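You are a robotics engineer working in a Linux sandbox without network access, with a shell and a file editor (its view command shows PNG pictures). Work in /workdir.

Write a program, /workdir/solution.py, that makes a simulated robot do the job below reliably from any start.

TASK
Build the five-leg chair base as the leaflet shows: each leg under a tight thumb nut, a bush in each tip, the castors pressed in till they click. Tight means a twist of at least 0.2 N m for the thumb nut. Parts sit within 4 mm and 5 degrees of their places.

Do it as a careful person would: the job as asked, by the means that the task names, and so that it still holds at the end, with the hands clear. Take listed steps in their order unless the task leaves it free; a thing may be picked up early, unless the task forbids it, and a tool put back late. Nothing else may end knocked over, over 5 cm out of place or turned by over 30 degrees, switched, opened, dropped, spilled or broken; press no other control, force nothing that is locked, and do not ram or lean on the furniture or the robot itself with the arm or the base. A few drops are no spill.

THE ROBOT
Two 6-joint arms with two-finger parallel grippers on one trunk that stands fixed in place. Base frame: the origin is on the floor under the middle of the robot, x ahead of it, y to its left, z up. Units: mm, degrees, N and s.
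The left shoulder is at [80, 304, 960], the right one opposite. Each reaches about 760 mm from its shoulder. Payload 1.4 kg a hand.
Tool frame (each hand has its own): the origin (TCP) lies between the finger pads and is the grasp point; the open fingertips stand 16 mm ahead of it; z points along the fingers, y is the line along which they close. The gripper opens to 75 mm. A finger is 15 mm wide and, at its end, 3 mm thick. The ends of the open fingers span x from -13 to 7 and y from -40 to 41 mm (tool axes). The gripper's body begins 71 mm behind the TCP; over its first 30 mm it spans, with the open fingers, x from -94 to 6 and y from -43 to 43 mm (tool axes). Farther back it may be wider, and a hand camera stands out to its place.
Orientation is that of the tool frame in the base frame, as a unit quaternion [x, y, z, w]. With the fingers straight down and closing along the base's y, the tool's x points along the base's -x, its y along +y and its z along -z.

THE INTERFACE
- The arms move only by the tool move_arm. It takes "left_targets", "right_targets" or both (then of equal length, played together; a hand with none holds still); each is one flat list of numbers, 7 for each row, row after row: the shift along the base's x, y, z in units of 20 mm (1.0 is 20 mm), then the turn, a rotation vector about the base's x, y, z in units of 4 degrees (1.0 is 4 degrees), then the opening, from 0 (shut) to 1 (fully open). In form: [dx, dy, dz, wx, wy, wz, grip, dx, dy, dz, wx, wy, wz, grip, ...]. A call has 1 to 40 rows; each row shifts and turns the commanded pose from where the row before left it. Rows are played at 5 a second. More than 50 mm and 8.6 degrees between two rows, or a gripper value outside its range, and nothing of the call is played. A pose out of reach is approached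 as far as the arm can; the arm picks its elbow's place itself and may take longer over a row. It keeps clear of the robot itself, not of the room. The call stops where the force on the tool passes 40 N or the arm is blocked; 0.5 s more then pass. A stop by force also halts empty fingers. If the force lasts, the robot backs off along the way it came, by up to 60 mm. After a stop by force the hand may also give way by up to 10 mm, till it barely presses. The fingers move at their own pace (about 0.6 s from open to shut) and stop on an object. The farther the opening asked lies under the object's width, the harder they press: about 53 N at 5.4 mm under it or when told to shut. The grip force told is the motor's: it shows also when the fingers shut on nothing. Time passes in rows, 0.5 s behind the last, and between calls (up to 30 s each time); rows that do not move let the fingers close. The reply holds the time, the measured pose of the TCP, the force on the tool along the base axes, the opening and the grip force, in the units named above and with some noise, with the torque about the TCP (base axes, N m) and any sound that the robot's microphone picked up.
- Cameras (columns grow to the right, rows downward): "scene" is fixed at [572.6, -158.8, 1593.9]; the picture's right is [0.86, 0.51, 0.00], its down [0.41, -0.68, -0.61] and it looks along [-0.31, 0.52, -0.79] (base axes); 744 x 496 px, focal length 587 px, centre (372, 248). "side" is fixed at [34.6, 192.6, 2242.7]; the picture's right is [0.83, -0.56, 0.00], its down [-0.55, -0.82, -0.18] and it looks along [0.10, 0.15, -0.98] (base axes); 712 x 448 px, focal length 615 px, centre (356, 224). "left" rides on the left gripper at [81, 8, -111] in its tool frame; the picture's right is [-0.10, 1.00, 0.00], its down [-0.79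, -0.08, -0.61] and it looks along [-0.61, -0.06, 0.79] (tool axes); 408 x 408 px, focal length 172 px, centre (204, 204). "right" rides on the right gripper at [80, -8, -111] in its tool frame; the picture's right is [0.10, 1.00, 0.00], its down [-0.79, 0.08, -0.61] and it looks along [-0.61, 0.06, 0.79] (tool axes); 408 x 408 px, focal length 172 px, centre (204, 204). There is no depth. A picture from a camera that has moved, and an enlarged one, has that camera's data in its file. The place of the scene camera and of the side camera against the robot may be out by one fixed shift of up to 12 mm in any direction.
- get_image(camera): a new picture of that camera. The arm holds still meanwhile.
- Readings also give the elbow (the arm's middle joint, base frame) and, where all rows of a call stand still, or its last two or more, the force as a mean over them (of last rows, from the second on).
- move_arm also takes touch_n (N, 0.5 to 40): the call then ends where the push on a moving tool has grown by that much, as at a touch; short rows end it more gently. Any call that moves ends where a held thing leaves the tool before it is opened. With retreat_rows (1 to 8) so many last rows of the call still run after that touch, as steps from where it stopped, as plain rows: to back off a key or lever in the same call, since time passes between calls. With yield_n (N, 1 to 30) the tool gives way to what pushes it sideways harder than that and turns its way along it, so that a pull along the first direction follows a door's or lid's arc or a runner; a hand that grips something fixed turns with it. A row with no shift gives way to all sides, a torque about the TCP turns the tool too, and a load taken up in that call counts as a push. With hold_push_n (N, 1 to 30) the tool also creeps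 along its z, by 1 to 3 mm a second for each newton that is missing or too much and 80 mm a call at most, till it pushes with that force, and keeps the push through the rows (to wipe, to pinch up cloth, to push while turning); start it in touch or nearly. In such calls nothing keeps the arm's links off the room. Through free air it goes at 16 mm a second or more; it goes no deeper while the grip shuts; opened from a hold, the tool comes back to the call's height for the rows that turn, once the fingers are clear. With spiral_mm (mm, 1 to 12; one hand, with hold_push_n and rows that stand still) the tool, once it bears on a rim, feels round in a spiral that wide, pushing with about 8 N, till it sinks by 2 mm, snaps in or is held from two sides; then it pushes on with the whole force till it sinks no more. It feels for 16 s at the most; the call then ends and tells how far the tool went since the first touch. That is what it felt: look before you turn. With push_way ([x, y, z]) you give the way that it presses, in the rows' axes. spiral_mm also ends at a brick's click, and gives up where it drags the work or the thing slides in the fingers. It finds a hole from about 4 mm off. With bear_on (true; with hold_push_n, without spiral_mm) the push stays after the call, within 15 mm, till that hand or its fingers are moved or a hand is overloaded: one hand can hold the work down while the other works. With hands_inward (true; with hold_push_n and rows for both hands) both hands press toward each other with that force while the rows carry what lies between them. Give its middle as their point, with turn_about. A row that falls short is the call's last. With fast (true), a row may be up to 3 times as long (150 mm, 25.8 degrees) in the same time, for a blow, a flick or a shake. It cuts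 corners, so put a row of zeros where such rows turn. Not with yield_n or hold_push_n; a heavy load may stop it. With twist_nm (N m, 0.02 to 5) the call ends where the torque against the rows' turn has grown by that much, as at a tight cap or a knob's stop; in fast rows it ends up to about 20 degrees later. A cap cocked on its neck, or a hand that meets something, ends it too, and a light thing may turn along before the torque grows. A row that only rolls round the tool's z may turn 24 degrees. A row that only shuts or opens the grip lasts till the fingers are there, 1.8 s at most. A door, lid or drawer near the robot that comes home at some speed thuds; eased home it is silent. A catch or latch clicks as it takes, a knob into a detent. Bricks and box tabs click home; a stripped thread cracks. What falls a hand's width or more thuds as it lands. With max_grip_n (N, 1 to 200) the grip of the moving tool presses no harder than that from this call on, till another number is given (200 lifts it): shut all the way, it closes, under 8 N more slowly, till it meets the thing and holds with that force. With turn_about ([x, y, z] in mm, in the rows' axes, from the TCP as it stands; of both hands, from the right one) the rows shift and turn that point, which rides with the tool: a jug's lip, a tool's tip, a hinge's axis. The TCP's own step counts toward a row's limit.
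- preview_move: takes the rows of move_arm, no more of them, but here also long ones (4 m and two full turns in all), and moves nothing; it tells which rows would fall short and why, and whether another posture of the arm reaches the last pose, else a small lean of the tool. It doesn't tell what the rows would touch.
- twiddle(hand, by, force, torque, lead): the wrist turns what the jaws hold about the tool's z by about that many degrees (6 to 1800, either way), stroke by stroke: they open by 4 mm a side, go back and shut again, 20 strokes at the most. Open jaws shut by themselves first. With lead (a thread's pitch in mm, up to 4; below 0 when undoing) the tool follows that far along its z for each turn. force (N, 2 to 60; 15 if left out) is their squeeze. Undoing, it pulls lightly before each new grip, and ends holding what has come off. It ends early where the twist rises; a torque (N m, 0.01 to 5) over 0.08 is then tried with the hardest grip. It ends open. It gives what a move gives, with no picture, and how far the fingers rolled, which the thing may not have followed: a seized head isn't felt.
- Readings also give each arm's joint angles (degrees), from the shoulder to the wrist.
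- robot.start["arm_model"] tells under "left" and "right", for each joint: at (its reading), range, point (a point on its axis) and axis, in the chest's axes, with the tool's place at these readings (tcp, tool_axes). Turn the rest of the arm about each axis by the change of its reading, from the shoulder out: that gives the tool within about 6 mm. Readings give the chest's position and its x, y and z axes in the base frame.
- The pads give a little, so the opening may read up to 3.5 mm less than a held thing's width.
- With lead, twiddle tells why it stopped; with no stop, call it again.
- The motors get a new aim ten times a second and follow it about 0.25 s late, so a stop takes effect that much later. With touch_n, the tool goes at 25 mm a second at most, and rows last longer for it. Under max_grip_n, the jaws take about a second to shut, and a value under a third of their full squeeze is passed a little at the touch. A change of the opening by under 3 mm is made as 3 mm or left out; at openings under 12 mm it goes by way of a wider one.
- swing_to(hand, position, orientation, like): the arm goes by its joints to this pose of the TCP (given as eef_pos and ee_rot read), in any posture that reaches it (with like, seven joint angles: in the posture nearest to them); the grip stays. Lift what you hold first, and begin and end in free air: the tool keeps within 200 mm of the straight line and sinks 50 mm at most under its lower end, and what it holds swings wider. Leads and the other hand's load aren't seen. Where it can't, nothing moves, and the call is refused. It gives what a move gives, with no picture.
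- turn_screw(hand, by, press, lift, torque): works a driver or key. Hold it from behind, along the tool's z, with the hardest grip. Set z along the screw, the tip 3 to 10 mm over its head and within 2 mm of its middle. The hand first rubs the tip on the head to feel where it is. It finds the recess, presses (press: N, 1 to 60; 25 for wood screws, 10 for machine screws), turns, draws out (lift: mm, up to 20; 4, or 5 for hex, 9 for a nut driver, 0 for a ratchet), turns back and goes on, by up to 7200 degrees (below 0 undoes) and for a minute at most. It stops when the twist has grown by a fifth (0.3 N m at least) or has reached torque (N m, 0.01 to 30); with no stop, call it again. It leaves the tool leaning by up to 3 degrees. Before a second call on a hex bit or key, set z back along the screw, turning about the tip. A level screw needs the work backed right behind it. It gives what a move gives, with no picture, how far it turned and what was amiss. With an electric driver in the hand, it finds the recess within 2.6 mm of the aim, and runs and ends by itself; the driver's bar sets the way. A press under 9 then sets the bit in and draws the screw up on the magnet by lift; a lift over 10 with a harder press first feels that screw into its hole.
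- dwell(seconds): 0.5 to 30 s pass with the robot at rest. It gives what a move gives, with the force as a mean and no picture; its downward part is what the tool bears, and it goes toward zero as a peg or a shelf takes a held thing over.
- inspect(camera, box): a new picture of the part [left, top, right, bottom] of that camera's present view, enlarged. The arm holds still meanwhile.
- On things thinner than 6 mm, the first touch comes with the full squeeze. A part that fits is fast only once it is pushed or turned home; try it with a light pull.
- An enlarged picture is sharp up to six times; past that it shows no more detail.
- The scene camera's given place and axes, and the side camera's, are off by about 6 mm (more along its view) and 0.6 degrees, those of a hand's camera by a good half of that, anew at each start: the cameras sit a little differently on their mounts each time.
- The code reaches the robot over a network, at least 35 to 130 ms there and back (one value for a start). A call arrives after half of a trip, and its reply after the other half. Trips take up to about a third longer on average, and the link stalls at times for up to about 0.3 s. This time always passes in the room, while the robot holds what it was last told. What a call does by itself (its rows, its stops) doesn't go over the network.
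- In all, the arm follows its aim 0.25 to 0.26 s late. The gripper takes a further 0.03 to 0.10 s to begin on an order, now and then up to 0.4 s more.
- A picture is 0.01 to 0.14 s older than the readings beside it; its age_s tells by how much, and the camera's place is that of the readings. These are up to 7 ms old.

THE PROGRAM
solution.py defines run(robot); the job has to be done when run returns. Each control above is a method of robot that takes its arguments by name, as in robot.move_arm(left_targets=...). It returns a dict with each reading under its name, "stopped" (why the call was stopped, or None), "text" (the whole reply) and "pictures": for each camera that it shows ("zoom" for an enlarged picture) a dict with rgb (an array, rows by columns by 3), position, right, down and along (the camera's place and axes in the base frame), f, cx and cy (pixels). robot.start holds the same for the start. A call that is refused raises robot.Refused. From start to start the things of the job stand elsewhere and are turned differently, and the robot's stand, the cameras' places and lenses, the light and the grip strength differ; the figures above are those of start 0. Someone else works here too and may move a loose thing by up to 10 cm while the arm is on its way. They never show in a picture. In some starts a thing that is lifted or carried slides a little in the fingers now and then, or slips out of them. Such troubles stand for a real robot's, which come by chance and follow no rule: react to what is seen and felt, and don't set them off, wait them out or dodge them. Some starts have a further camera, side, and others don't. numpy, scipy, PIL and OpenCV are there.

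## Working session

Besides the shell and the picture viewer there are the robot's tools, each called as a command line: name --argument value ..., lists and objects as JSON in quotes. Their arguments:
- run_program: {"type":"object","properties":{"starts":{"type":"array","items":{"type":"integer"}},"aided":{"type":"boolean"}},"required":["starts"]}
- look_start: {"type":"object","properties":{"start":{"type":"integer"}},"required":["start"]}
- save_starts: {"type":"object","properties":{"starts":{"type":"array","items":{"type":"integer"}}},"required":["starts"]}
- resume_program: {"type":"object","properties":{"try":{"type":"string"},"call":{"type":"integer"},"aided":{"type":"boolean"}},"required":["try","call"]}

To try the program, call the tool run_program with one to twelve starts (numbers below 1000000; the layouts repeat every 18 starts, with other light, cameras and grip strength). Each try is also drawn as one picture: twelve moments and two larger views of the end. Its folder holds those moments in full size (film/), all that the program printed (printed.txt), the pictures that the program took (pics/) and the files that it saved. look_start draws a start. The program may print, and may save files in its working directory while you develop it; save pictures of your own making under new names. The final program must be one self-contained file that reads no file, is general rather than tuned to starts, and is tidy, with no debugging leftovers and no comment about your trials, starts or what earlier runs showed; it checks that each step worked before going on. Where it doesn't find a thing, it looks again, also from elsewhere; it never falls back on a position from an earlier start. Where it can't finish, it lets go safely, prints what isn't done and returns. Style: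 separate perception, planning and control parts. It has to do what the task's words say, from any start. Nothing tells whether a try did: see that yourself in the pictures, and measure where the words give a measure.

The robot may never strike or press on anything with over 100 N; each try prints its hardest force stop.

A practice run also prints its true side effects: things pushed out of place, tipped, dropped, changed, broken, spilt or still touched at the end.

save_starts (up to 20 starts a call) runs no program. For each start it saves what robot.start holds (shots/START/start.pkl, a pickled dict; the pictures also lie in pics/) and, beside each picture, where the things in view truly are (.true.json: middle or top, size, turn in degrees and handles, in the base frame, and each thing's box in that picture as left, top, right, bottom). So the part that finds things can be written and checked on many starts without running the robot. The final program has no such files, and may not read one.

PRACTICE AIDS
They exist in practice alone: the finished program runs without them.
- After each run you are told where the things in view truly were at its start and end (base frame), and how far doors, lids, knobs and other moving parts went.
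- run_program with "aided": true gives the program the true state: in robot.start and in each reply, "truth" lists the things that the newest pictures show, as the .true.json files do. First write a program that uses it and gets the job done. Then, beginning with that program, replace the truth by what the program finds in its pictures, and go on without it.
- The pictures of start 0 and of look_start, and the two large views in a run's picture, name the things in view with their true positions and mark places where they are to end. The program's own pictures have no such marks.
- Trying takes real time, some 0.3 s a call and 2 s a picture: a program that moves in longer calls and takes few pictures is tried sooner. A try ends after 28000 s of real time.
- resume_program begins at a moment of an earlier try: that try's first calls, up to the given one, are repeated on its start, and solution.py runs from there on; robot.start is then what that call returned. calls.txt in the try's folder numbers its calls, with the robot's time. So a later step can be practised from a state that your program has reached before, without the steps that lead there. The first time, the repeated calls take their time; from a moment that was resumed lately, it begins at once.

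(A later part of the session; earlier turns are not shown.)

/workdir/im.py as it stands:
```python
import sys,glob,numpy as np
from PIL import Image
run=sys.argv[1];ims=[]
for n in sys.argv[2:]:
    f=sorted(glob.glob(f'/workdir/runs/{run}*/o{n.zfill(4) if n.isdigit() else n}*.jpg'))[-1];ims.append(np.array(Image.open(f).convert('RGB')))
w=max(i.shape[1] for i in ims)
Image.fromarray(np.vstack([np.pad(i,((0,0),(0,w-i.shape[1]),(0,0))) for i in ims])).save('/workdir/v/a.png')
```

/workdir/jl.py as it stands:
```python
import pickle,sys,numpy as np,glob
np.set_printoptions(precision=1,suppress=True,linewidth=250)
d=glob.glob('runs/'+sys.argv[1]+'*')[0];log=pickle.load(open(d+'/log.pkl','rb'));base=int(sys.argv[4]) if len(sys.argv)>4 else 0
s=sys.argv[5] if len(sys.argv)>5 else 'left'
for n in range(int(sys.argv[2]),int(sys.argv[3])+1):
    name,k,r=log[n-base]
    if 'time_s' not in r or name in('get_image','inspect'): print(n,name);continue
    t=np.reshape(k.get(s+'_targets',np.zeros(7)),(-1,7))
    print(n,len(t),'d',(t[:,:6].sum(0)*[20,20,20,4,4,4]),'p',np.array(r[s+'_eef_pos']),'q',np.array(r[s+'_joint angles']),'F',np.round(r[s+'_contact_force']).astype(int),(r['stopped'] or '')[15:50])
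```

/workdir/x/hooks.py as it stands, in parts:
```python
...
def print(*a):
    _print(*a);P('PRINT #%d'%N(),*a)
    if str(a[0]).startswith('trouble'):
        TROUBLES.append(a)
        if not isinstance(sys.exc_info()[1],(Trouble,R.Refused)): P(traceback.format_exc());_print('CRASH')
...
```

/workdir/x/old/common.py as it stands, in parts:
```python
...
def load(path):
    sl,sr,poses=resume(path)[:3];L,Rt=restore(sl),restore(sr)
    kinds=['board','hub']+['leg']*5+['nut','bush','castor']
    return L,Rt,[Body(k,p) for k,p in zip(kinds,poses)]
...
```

View /workdir/runs/053_start115/film.png

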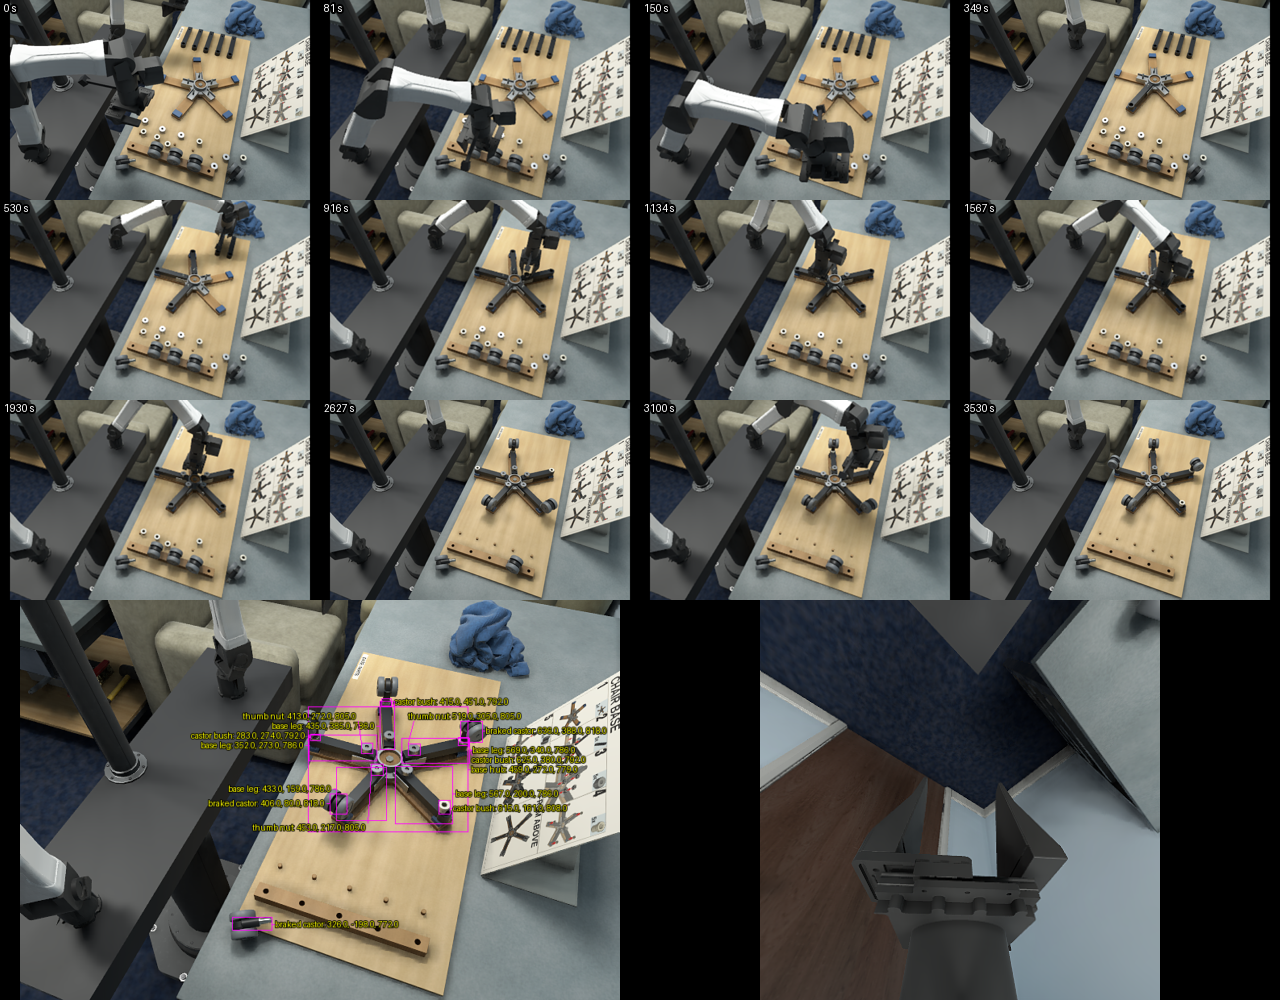

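```bash
cd /workdir && python jl.py 053_start115 1133 1148; python - <<'E'
import pickle,numpy as np
np.set_printoptions(precision=2,suppress=True,linewidth=200)
L=pickle.load(open('/workdir/runs/053_start115/log.pkl','rb'))
for n in (1136,1137,1138,1139): 
    print(n,L[n][0],{k:v for k,v in L[n][1].items() if 'targets' not in k});print(np.reshape(L[n][1].get('left_targets',np.zeros(7)),(-1,7))*[20,20,20,4,4,4,1]);print(L[n][2]['text'][:700])
E
grep -h "press\|blocked" runs/053_start*/out.txt | cut -c1-170
```

```text
1133 inspect
1134 3 d [-0.7  6.5  1.6  0.2  0.9 -2.4] p [631.6 148.5 850.5] q [ 12.1  52.4   0.   64.8  24.2  75.6 -18. ] F [-12   1   0] 
1135 3 d [-7.9  2.7 -0.2 -1.9 -0.7  0.5] p [631.3 149.7 850.4] q [ 11.4  51.    0.   68.4  20.3  73.5 -18.1] F [11 -2  2] 
1136 3 d [ -7.4   0.4 -28.8   1.1   3.5   0.6] p [630.2 147.9 848.2] q [ 11.6  51.1   0.   68.7  20.   73.6 -17.7] F [-5  2  6] 
1137 9 d [-63.5  25.5 -49.1   5.1  15.4   1.8] p [630.4 150.5 849.6] q [ 11.4  50.9   0.   68.6  20.3  73.7 -17.6] F [-2 -1  2] 9 (left hand): the arm was blocked;
1138 1 d [0. 0. 0. 0. 0. 0.] p [630.6 149.9 850.6] q [ 11.5  50.8   0.   68.6  20.2  73.7 -17.6] F [-5  1 -1] 
1139 12 d [-139.6   46.1 -125.5   10.1   34.5    3.5] p [629.8 151.3 848.8] q [ 11.4  50.8   0.   69.   20.1  73.9 -17.5] F [-2  0  1] 12 (left hand): the arm was blocked
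1140 1 d [0. 0. 0. 0. 0. 0.] p [630.3 150.2 850.5] q [ 11.4  50.7   0.   68.9  20.   73.7 -17.6] F [-4  1 -1] 
1141 14 d [-201.9   64.5 -147.1   14.3   48.3    4.2] p [627.4 152.9 846. ] q [ 11.3  50.9   0.   69.1  20.5  73.7 -17.6] F [4 0 4] 13 (left hand): the arm was blocked
1142 1 d [0. 0. 0. 0. 0. 0.] p [630.6 151.1 850.5] q [ 11.3  50.6   0.   69.1  19.8  73.7 -17.3] F [-3  1  0] 
1143 16 d [-260.9   80.8 -151.3   18.7   61.3    4.6] p [613.6 161.4 844.4] q [ 11.2  49.4   0.   70.4  23.9  75.6 -17.4] F [ 6 -3  5] 10 (left hand): the arm was blocked
1144 1 d [0. 0. 0. 0. 0. 0.] p [620.  158.1 854.9] q [ 11.3  48.9   0.   70.   22.9  75.3 -17.5] F [ 2 -1  1] 
1145 3 d [ 16.6 -13.5   3.9  -2.2  -3.7  -1.9] p [622.  153.6 853.7] q [ 11.5  49.4   0.   69.7  22.1  74.7 -17.5] F [-13   2   1] 
1146 2 d [-8.2  5.7  5.5  1.   1.3  1. ] p [622.5 153.9 854.6] q [ 11.5  49.3   0.   69.6  22.3  74.8 -17.5] F [ 2 -1 -1] 
1147 3 d [ 0.4  0.3  0.9  0.1 -0.1  0.1] p [622.5 153.6 854.6] q [ 11.5  49.3   0.   69.6  22.3  74.8 -17.5] F [ 0  0 -1] 
1148 9 d [ 0.9  0.3 71.3 -0.3 -1.7 -0.2] p [621.5 154.5 906.1] q [ 11.5  46.6   0.   62.6  32.1  74.8 -17.5] F [-1  1 -4] 
1136 move_arm {}
[[ -7.4    0.4  -28.8    1.06   3.54   0.59   0.  ]
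 [  0.    -0.     0.     0.    -0.     0.     0.  ]
 [  0.    -0.     0.     0.    -0.     0.     0.  ]]
time_s: 2595.3
left_eef_pos: [630.2, 147.9, 848.2]
left_ee_rot: [0.283, 0.887, -0.115, 0.347]
left_contact_force: [-5.1, 1.5, 5.8]
left_mean force: [-2.84, 1.16, 5.29]
left_moment: [0.01, 0.08, -0.07]
left_grip_width: 48.3
left_finger_force: 56.2
left_joint angles: [11.6, 51.1, 0.0, 68.7, 20.0, 73.6, -17.7]
left_elbow: [281.0, 255.0, 1125.9]
right_eef_pos: [192.5, -495.1, 1019.9]
right_ee_rot: [0.463, 0.886, -0.012, 0.039]
right_contact_force: [2.8, -2.8, 0.3]
right_mean force: [1.86, -2.21, 1.22]
right_moment: [-0.01, -0.1, -0.03]
right_grip_width: 64.4
right_finger_force: 0.1
right_joint angles: [-56.3, -1.9, 0.0, 96.8, 80.6, 89.0, -1.1]
right_elbow: [66.2, -309.2, 1223.9]
left joints allo
1137 move_arm {'fast': False}
[[-31.7   12.7  -24.6    2.54   7.7    0.87   0.  ]
 [-31.8   12.8  -24.5    2.54   7.71   0.88   0.  ]
 [  0.    -0.    -0.    -0.    -0.    -0.     0.  ]
 [  0.2    0.4   -0.2    0.43  -0.13   1.27   0.  ]
 [  0.    -0.    -0.     0.    -0.    -0.     0.  ]
 [ -0.4   -0.8    0.4   -0.88   0.24  -2.54   0.  ]
 [  0.     0.     0.    -0.    -0.    -0.     0.  ]
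 [  0.2    0.4   -0.2    0.45  -0.11   1.27   0.  ]
 [  0.    -0.    -0.    -0.    -0.    -0.     0.  ]]
time_s: 2598.3
left_eef_pos: [630.4, 150.5, 849.6]
left_ee_rot: [0.28, 0.888, -0.114, 0.347]
left_contact_force: [-1.6, -0.6, 2.1]
left_moment: [0.02, 0.06, 0.01]
left_grip_width: 48.3
left_finger_force: 55.7
left_joint angles: [11.4, 50.9, 0.0, 68.6, 20.3, 73.7, -17.6]
left_elbow: [279.8, 254.9, 1126.9]
right_eef_pos: [192.8, -495.0, 1019.8]
right_ee_rot: [0.463, 0.886, -0.011, 0.039]
right_contact_force: [0.2, 1.3, 0.0]
right_moment: [0.01, 0.02, 0.03]
right_grip_width: 64.4
right_finger_force: 0.0
right_joint angles: [-56.3, -1.9, 0.0, 96.8, 80.5, 88.9, -1.1]
right_elbow: [66.2, -309.2, 1223.9]
left joints allow a turn about the tool's z of: [100.0, -140.0]
chest position: [-0.2, 0.1, 960
1138 swing_to {'hand': 'left', 'position': [631.6437640932595, 150.3940955118974, 853.1155152088709], 'orientation': [0.27990840377299325, 0.8867021563714234, -0.1136810050443614, 0.34998171448752413], 'like': [11.393787081071652, 50.897002258053405, 0.0, 68.61828814346197, 20.313225122254654, 73.71043302094319, -17.60612912671052]}
[[0. 0. 0. 0. 0. 0. 0.]]
time_s: 2599.2
left_eef_pos: [630.6, 149.9, 850.6]
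left_ee_rot: [0.28, 0.887, -0.115, 0.348]
left_contact_force: [-4.9, 0.8, -0.6]
left_moment: [0.01, -0.03, 0.01]
left_grip_width: 48.3
left_finger_force: 55.8
left_joint angles: [11.5, 50.8, 0.0, 68.6, 20.2, 73.7, -17.6]
left_elbow: [279.8, 254.9, 1126.9]
right_eef_pos: [192.9, -495.0, 1019.8]
right_ee_rot: [0.463, 0.886, -0.011, 0.039]
right_contact_force: [-0.5, 0.1, 0.3]
right_moment: [0.0, -0.05, -0.01]
right_grip_width: 64.4
right_finger_force: 0.0
right_joint angles: [-56.3, -1.9, 0.0, 96.8, 80.5, 88.9, -1.1]
right_elbow: [66.2, -309.2, 1223.9]
chest position: [-0.1, 0.1, 960.1]
chest axes: [[1.0, 0.0, 0.0], [0.0, 1.0, 0.0], [0.0, 0.0,
1139 move_arm {'fast': False}
[[-27.9    9.2  -25.1    2.02   6.91   0.69   0.  ]
 [-27.9    9.2  -25.1    2.02   6.91   0.69   0.  ]
 [-27.9    9.2  -25.1    2.01   6.9    0.69   0.  ]
 [-28.     9.3  -25.1    2.02   6.91   0.69   0.  ]
 [-27.9    9.2  -25.1    2.01   6.9    0.69   0.  ]
 [ -0.     0.     0.     0.     0.    -0.     0.  ]
 [  0.2    0.9   -0.6    1.26  -0.37   1.88   0.  ]
 [  0.     0.     0.     0.    -0.     0.     0.  ]
 [ -0.4   -1.8    1.3   -2.55   0.7   -3.74   0.  ]
 [ -0.     0.    -0.     0.    -0.    -0.     0.  ]
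 [  0.2    0.9   -0.7    1.29  -0.33   1.86   0.  ]
 [ -0.     0.     0.     0.     0.    -0.     0.  ]]
time_s: 2602.7
left_eef_pos: [629.8, 151.3, 848.8]
left_ee_rot: [0.279, 0.889, -0.113, 0.346]
left_contact_force: [-2.1, 0.0, 0.9]
left_moment: [0.03, 0.03, 0.01]
left_grip_width: 48.3
left_finger_force: 55.4
left_joint angles: [11.4, 50.8, 0.0, 69.0, 20.1, 73.9, -17.5]
left_elbow: [280.0, 255.9, 1126.9]
right_eef_pos: [192.9, -494.9, 1019.6]
right_ee_rot: [0.463, 0.886, -0.011, 0.039]
right_contact_force: [0.4, 0.0, -0.3]
right_moment: [-0.01, 0.01, -0.01]
right_grip_width: 64.4
right_finger_force: 0.2
right_joint angles: [-56.3, -1.9, 0.0, 96.8, 80.5, 88.9, -1.1]
right_elbow: [66.2, -309.2, 1223.9]
left joints allow a turn about the tool's z of: [100.0, -140.0]
chest position: [-0.2, 0.1, 
  press [-0.4 0.4 -0.5] 10/847.5 16/844.7 23/843.1 -2/848.4
  press [0.4 1.2 -1.3] 9/839.6 17/838.5 24/837.5 -1/838.9
  !! move_arm #1134 stopped in row 9 (left hand): the arm was blocked; the commanded pose is now the measured one ['heard: snap']
  press [3.2 1.1 -1.0] 10/829.2 2/830.3 -0/831.0 -1/831.0
  !! move_arm #1208 stopped in row 5 (left hand): the arm was blocked; the commanded pose is now the measured one ['heard: snap']
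  press [-0.5 0.4 1.8] 9/842.2 16/841.6 4/841.8 0/842.4 -1/842.6
  press [0.2 1.1 0.3] 10/840.3 16/838.9 22/835.7 0/840.9
  press [-0.7 1.6 0.2] 10/840.7 16/838.7 -1/841.0
  !! move_arm #1135 stopped in row 9 (left hand): the arm was blocked; the commanded pose is now the measured one []
  !! move_arm #1137 stopped in row 12 (left hand): the arm was blocked; the commanded pose is now the measured one ['heard: snap']
  press [-0.3 2.7 -0.1] 8/834.7 3/837.5 -1/838.7 4/834.4 -1/837.5 -2/838.0
  !! move_arm #1248 stopped in row 9 (left hand): the arm was blocked; the commanded pose is now the measured one ['heard: snap']
  press [-0.3 3.1 1.3] 11/838.6 2/841.2 0/842.9 1/843.2
  !! move_arm #1327 stopped in row 4 (left hand): the arm was blocked; the commanded pose is now the measured one []
  !! move_arm #1329 stopped in row 7 (left hand): the arm was blocked; the commanded pose is now the measured one ['heard: snap']
  press [2.0 1.0 2.4] 11/839.4 16/838.8 22/838.1 3/839.8 0/840.9 4/838.8 1/839.7 0/839.9
  press [-2.2 -1.2 0.7] 11/844.3 16/842.5 23/838.9 28/833.2 -1/846.1
  press [0.6 0.3 1.3] 10/843.8 16/842.0 1/845.2
  !! move_arm #1280 stopped in row 10 (left hand): the arm was blocked; the commanded pose is now the measured one []
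  !! move_arm #1282 stopped in row 12 (left hand): the arm was blocked; the commanded pose is now the measured one []
  !! move_arm #1284 stopped in row 13 (left hand): the arm was blocked; the commanded pose is now the measured one ['heard: snap']
  press [-3.9 0.4 1.5] 2/850.3 -0/851.5 3/849.5 0/851.6 4/846.3 0/849.6 -0/849.9
  !! move_arm #1382 stopped in row 10 (left hand): the arm was blocked; the commanded pose is now the measured one []
  !! move_arm #1384 stopped in row 12 (left hand): the arm was blocked; the commanded pose is now the measured one []
  !! move_arm #1386 stopped in row 13 (left hand): the arm was blocked; the commanded pose is now the measured one []
  !! move_arm #1388 stopped in row 9 (left hand): the arm was blocked; the commanded pose is now the measured one ['heard: snap']
  press [-5.1 2.0 1.4] 2/851.4 -1/852.2 1/849.1 -0/852.0 2/847.9 -0/852.5 0/841.3 0/850.0 -3/850.4
  press [-0.6 0.0 0.2] 9/842.6 15/842.6 22/841.8 27/840.5 -0/842.3
  press [-0.4 0.1 1.9] 10/843.9 18/842.6 24/840.4 -5/844.7
  press [1.0 0.3 -0.2] 11/841.9 16/840.8 23/838.5 -2/841.5
  !! move_arm #1079 stopped in row 10 (left hand): the arm was blocked; the commanded pose is now the measured one []
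  !! move_arm #1081 stopped in row 12 (left hand): the arm was blocked; the commanded pose is now the measured one ['heard: snap']
  press [-1.1 0.4 0.1] 1/833.1 0/834.3 1/830.9 1/833.1 -0/833.3
  !! move_arm #1161 stopped in row 4 (left hand): the arm was blocked; the commanded pose is now the measured one []
  !! move_arm #1163 stopped in row 7 (left hand): the arm was blocked; the commanded pose is now the measured one ['heard: snap']
  press [1.1 0.6 0.3] 9/843.7 17/842.6 20/838.6 5/843.0 1/844.9 8/840.9 2/843.2 -1/843.1
  !! move_arm #1251 stopped in row 9 (left hand): the arm was blocked; the commanded pose is now the measured one []
  !! move_arm #1253 stopped in row 10 (left hand): the arm was blocked; the commanded pose is now the measured one []
  !! move_arm #1255 stopped in row 9 (left hand): the arm was blocked; the commanded pose is now the measured one ['heard: snap']
  press [-0.3 1.3 -0.4] 11/836.0 2/838.0 -1/839.1 4/837.1 -1/839.3 4/833.2 -0/837.7 0/838.3
  press [-0.3 0.9 1.6] 11/843.8 17/842.2 23/839.0 28/833.9 -2/844.6
  press [-0.4 1.3 1.5] 9/844.8 17/843.1 23/839.1 0/846.3
  !! move_arm #1137 stopped in row 9 (left hand): the arm was blocked; the commanded pose is now the measured one []
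  !! move_arm #1139 stopped in row 12 (left hand): the arm was blocked; the commanded pose is now the measured one []
  !! move_arm #1141 stopped in row 13 (left hand): the arm was blocked; the commanded pose is now the measured one []
  !! move_arm #1143 stopped in row 10 (left hand): the arm was blocked; the commanded pose is now the measured one []
  press [-11.5 6.2 6.8] 2/849.6 -1/850.6 1/848.8 -1/850.5 4/846.0 -0/850.5 5/844.4 1/854.9 1/853.7
  !! move_arm #1495 stopped in row 10 (left hand): the arm was blocked; the commanded pose is now the measured one []
  !! move_arm #1497 stopped in row 12 (left hand): the arm was blocked; the commanded pose is now the measured one []
  !! move_arm #1499 stopped in row 11 (left hand): the arm was blocked; the commanded pose is now the measured one ['heard: snap']
  press [-0.8 -1.6 0.2] 1/849.5 -1/850.5 2/849.0 -0/850.8 2/844.8 -1/849.0 -1/849.3
  !! move_arm #1575 stopped in row 4 (left hand): the arm was blocked; the commanded pose is now the measured one ['heard: snap']
  press [-0.9 0.5 1.3] 8/840.4 16/839.7 21/838.7 4/840.1 -1/840.9 0/840.9
  press [0.4 1.2 1.5] 12/845.6 17/843.8 22/840.6 -2/846.8
  press [0.6 -1.3 1.3] 10/844.9 16/843.6 23/840.9 28/836.3 -0/845.5
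  !! move_arm #1027 stopped in row 9 (left hand): the arm was blocked; the commanded pose is now the measured one []
  !! move_arm #1029 stopped in row 9 (left hand): the arm was blocked; the commanded pose is now the measured one ['heard: snap']
  press [-1.0 0.9 1.6] 11/840.4 0/843.6 -2/844.8 4/841.0 -0/843.3 -0/843.5
  !! move_arm #1089 stopped in row 10 (left hand): the arm was blocked; the commanded pose is now the measured one []
  !! move_arm #1091 stopped in row 12 (left hand): the arm was blocked; the commanded pose is now the measured one []
  !! move_arm #1093 stopped in row 10 (left hand): the arm was blocked; the commanded pose is now the measured one ['heard: snap']
  press [-0.9 1.5 -0.0] 2/845.1 0/846.3 2/843.2 -1/846.4 2/841.6 0/845.1 -2/845.1
  !! move_arm #1176 stopped in row 4 (left hand): the arm was blocked; the commanded pose is now the measured one []
  !! move_arm #1178 stopped in row 7 (left hand): the arm was blocked; the commanded pose is now the measured one ['heard: snap']
  press [0.7 0.1 1.1] 9/840.9 16/840.3 22/839.3 6/841.0 1/842.2 6/840.2 0/841.0 -1/841.2
  press [0.4 0.8 0.8] 11/842.8 16/841.3 22/838.3 -2/843.3
  press [-0.7 0.4 -0.4] 8/843.8 16/842.5 24/840.3 -1/843.8
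  !! move_arm #1207 stopped in row 9 (left hand): the arm was blocked; the commanded pose is now the measured one []
  !! move_arm #1209 stopped in row 12 (left hand): the arm was blocked; the commanded pose is now the measured one ['heard: snap']
  press [-1.2 1.0 1.1] 10/841.2 4/844.1 -1/845.9 3/842.8 -1/844.4 -2/844.6
  !! move_arm #1263 stopped in row 10 (left hand): the arm was blocked; the commanded pose is now the measured one []
  !! move_arm #1265 stopped in row 12 (left hand): the arm was blocked; the commanded pose is now the measured one []
  !! move_arm #1267 stopped in row 13 (left hand): the arm was blocked; the commanded pose is now the measured one ['heard: snap']
  press [-1.1 -1.1 0.2] 1/845.0 -1/845.9 2/843.2 -2/845.8 3/842.1 0/844.6 -0/844.9
  press [1.9 1.7 -0.4] 9/839.8 15/838.9 21/838.0 0/840.1
  press [-1.1 0.3 0.7] 9/846.4 16/844.2 24/842.8 1/847.0
  press [0.4 1.2 0.3] 9/842.7 17/841.8 23/839.7 27/834.5 -2/843.1
  !! move_arm #1124 stopped in row 9 (left hand): the arm was blocked; the commanded pose is now the measured one []
  !! move_arm #1126 stopped in row 12 (left hand): the arm was blocked; the commanded pose is now the measured one ['heard: snap']
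  press [-0.7 0.9 2.0] 10/841.3 4/844.4 -0/845.9 3/841.6 -1/844.5 -0/845.0
  press [-2.7 -0.4 0.1] 9/842.3 15/842.1 20/840.6 -0/842.2
  !! move_arm #1234 stopped in row 10 (left hand): the arm was blocked; the commanded pose is now the measured one []
  !! move_arm #1236 stopped in row 12 (left hand): the arm was blocked; the commanded pose is now the measured one []
  !! move_arm #1238 stopped in row 13 (left hand): the arm was blocked; the commanded pose is now the measured one ['heard: snap']
  press [-0.7 0.5 1.6] 2/845.4 0/846.9 3/844.0 1/847.0 2/841.3 -1/845.7 -2/845.8
  press [1.5 0.7 -0.3] 10/841.0 17/839.7 -2/840.0
  press [2.0 -0.4 1.2] 10/841.7 18/841.5 23/839.5 -2/841.4
  !! move_arm #1174 stopped in row 9 (left hand): the arm was blocked; the commanded pose is now the measured one ['heard: snap']
  press [-0.7 0.6 0.5] 10/835.0 2/834.8 -0/835.6 1/835.8
  !! move_arm #1227 stopped in row 10 (left hand): the arm was blocked; the commanded pose is now the measured one []
  !! move_arm #1229 stopped in row 11 (left hand): the arm was blocked; the commanded pose is now the measured one ['heard: snap']
  press [0.4 0.1 -1.0] 1/832.3 -1/833.2 2/830.9 -1/832.2 -1/832.3
  press [0.7 0.0 -0.4] 8/850.2 15/849.5 22/847.6 -3/850.2
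```

```bash
cd /workdir && ls runs/053_start115/o11[5-9]* runs/053_start115/o14[3-6]*; python im.py 053_start115 1150_occ 1160_occ 1163_occ 1169_occ
```

```text
runs/053_start115/o1150_occ.jpg
runs/053_start115/o1160_occ.jpg
runs/053_start115/o1163_occ.jpg
runs/053_start115/o1166_occ.jpg
runs/053_start115/o1169_occ.jpg
runs/053_start115/o1175_obs.jpg
runs/053_start115/o1178_obs.jpg
runs/053_start115/o1179_find.jpg
runs/053_start115/o1185_obs.jpg
runs/053_start115/o1188_obs.jpg
runs/053_start115/o1189_find.jpg
runs/053_start115/o1192_occ.jpg
runs/053_start115/o1195_occ.jpg
runs/053_start115/o1431_obs.jpg
runs/053_start115/o1434_obs.jpg
runs/053_start115/o1437_obs.jpg
runs/053_start115/o1441_obs.jpg
runs/053_start115/o1447_held.jpg
runs/053_start115/o1450_held.jpg
runs/053_start115/o1456_obs.jpg
runs/053_start115/o1459_obs.jpg
runs/053_start115/o1464_held.jpg
runs/053_start115/o1469_held.jpg
runs/053_start115/o1469_seat.jpg
```

```bash
cd /workdir && ls && wc -l m/* && ls runs | tail -20
```

```text
build.py
cmd.py
cs.py
dev.py
devrun.py
e1.py
e2.py
e3.py
e4.py
e5.py
ed.py
exp1.py
exp2.py
exp3.py
exp4.py
fit1.pkl
fit1.py
fit2.pkl
fit2.py
fit3.py
fit4.py
fit5.py
fit6.py
im.py
jl.py
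kinfit.py
last.sh
m
m_033
m_034
m_044
m_051
m_052
m_053
mon.sh
mont.py
p1.py
p2.py
pics
plot.py
rt.py
runs
shots
show.py
solution.py
src
st.py
start0
t1.py
t10.py
t11.py
t12.py
t13.py
t14.py
t15.py
t16.py
t17.py
t18.py
t19.py
t2.py
t20.py
t21.py
t22.py
t23.py
t24.py
t25.py
t26.py
t27.py
t28.py
t29.py
t3.py
t30.py
t31.py
t32.py
t33.py
t34.py
t35.py
t36.py
t37.py
t38.py
t39.py
t4.py
t40.py
t41.py
t42.py
t43.py
t44.py
t45.py
t46.py
t47.py
t48.py
t49.py
t5.py
t50.py
t51.py
t52.py
t53.py
t54.py
t55.py
t56.py
t57.py
t58.py
t59.py
t6.py
t60.py
t7.py
t8.py
t9.py
tab.py
tr.py
v
x
    21 m/00_head.py
   104 m/10_geometry.py
   402 m/20_models.py
    68 m/25_errors.py
   344 m/30_vision.py
    64 m/35_search.py
   369 m/40_parts.py
   155 m/45_scene.py
    88 m/50_space.py
   426 m/55_grasps.py
   237 m/60_control.py
   310 m/70_looking.py
   387 m/75_skills.py
   151 m/80_job.py
  3126 total
051_start88
051_start89
052_start101
052_start102
052_start105
052_start91
052_start93
052_start94
052_start95
052_start97
052_start99
053_start109
053_start111
053_start112
053_start113
053_start115
053_start117
053_start119
053_start120
053_start123
```

View /workdir/v/a.png

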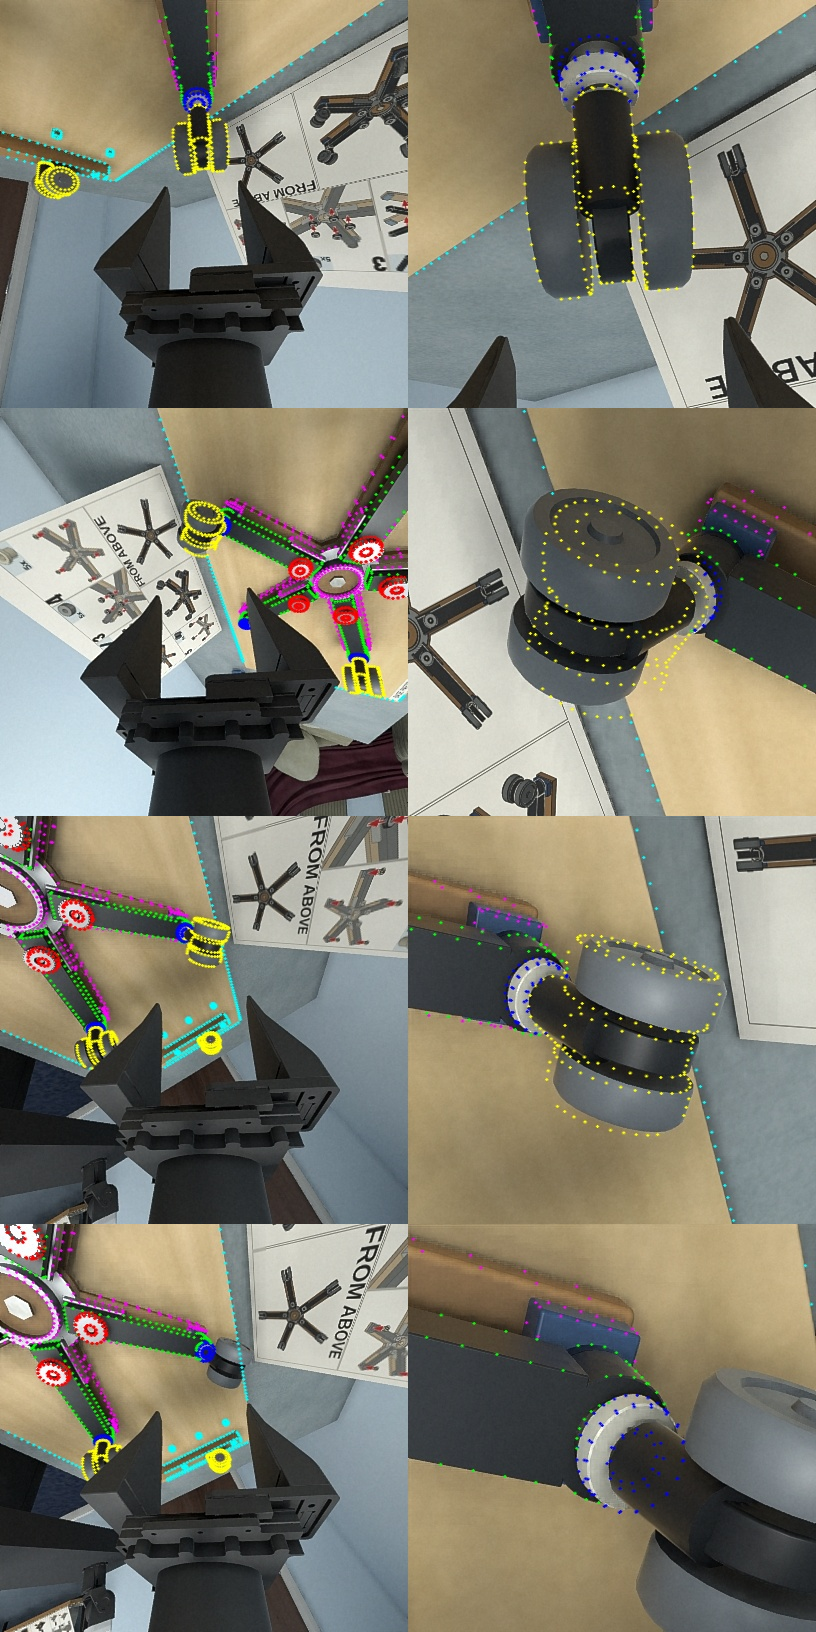

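```bash
cd /workdir && cat m/80_job.py
```

```text
# =============================================================================
# The job
# =============================================================================

class Job:
    """Fits the parts kind by kind, and gets back to a known state after each trouble."""

    MOVES = 30              # at most, for each kind of part
    RETAKES = 5             # of a castor in its seat
    HUB_SHIFTS = 6
    SEARCHES = [(300.0, (-30, 30)), (240.0, (-35, 0, 35)), (340.0, (-10, 42))]      # distance and angles aside

    def __init__(self, robot):
        self.robot, self.shop = robot, Workshop(robot)
        self.arms = list(self.shop.arms.values())
        self.scene = self.handler = None
        self.seat = None            # kind and place at which a hand is at work
        self.counts = collections.Counter()

    def do(self):
        shop = self.shop
        shop.get_ready()
        self.scene, self.handler = shop.scene, Handler(shop)
        shop.survey(shop.tiles())
        self.place_hub(7)
        self.work()
        for place in PLACES:
            if ("castor", place) in self.scene.fitted:
                self.seat = "castor", place
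                self.attempt(shop.visit, *self.seat)
        self.work()

    def place_hub(self, gain):
        while self.counts["hub"] < self.HUB_SHIFTS and (way := hub_goal(self.scene, gain)) is not None:
            self.counts["hub"] += 1
            self.attempt(self.handler.shift_hub, self.shop.arms["left"], way)

    def work(self):
        """Goes on with the first kind of part that is still wanted somewhere, till there is none."""
        while kinds := [kind for kind in ORDER if self.scene.open_places(kind) and self.counts[kind] < self.MOVES]:
            self.counts[kinds[0]] += 1
            self.advance(kinds[0])

    def advance(self, kind):
        move = choose_move(self.scene, self.arms, kind, self.scene.open_places(kind))
        if move is None:
            self.search(kind)
        else:
            self.attempt(self.carry_out, move)

    def carry_out(self, move):
        if isinstance(move, Drag):
            return self.handler.drag(move)
        arm, kind = move.arm, move.part.kind
        place = self.scene.place_under(kind, move.part.pose)
        self.seat = None if place is None else (kind, place)
        if self.seat and kind == "castor" and self.counts[self.seat] == self.RETAKES:
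            print("not done: a castor is in and has been pressed, but it was not heard to click")
            self.scene.loose.remove(move.part)
            self.scene.fast.add(self.seat)
            return self.scene.fit(move.part, place)
        guesses = self.handler.grasp(move)
        if not guesses:
            return None
        if self.seat:
            self.counts[self.seat] += 1
            return Seating(self.shop, arm, place, arm.load_pose).finish(anyhow=self.counts[self.seat] > 2)
        self.handler.pick_up(arm, guesses)
        move.planner.relief = self.scene.relief()
        place, pose = move.planner.destination(arm)
        if place is None:
            return self.handler.put_down(arm, pose)
        self.seat, seating = (kind, place), Seating(self.shop, arm, place, pose)
        seating.enter()
        return seating.finish()

    def search(self, kind):
        """Looks into the open seats and over the whole table, each time from elsewhere; at last gives the kind up."""
        number = self.counts[kind, "searches"]
        self.counts[kind, "searches"] += 1
        if number == len(self.SEARCHES):
            self.counts[kind] = self.MOVES
            return
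        self.place_hub(30)
        for place in self.scene.open_places(kind):
            self.attempt(self.shop.visit, kind, place)
        if self.scene.open_places(kind):
            self.attempt(self.shop.survey, self.shop.tiles(), TILE / 2, *self.SEARCHES[number], True)

    def attempt(self, step, *arguments):
        try:
            step(*arguments)
        except Exception as trouble:
            self.note(trouble)
            self.recover()
        finally:
            self.seat = None

    def note(self, trouble):
        print(f"trouble: {trouble}")
        for arm in self.arms:
            arm.mishaps += [] if arm.venture is None else [arm.venture]

    def recover(self):
        """Frees the hands, and looks again round where they were and at the seat they worked at."""
        shop, scene = self.shop, self.scene
        places = [np.r_[arm.tool[:2, 3], scene.level] for arm in self.arms if arm.side not in shop.parked]
        for _ in range(4):
            try:
                self.clear_hands()
                shop.relocate_board()
                if self.seat:
                    shop.visit(*self.seat)
                for half, distance, asides, thorough in ((130, 330, (-17, 17), False), (170, 300, (-32, 32), True)):
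                    if not thorough or scene.lacks_parts():
                        shop.survey(places, half, distance, asides, thorough)
                return
            except Exception as trouble:
                self.note(trouble)
        raise Trouble("the hands do not get clear")

    def clear_hands(self):
        for arm in self.arms:
            if arm.side not in self.shop.parked:
                self.handler.get_clear(arm)

    def finish(self):
        """Leaves the hands empty and out of the way, and tells what is not done."""
        with contextlib.suppress(Trouble, self.robot.Refused):
            if any(arm.load for arm in self.arms):
                self.clear_hands()
        with contextlib.suppress(Trouble, self.robot.Refused):
            self.shop.park(*self.arms)
        fitted = collections.Counter(kind for kind, _ in (self.scene.fitted if self.scene else ()))
        for kind in ORDER:
            if fitted[kind] < len(PLACES):
                print(f"not done: {len(PLACES) - fitted[kind]} of the {len(PLACES)} places lack their {kind}")
        for (kind, place), part in self.scene.fitted.items() if self.scene else ():
            if abs(swing := self.scene.swing(kind, place, part.pose)) > 5:
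                print(f"not done: a {kind} is in, but turned by {abs(swing):.0f} degrees")


def run(robot):
    job = Job(robot)
    try:
        job.do()
    except Exception as trouble:
        print(f"gave up: {trouble}")
    job.finish()
```

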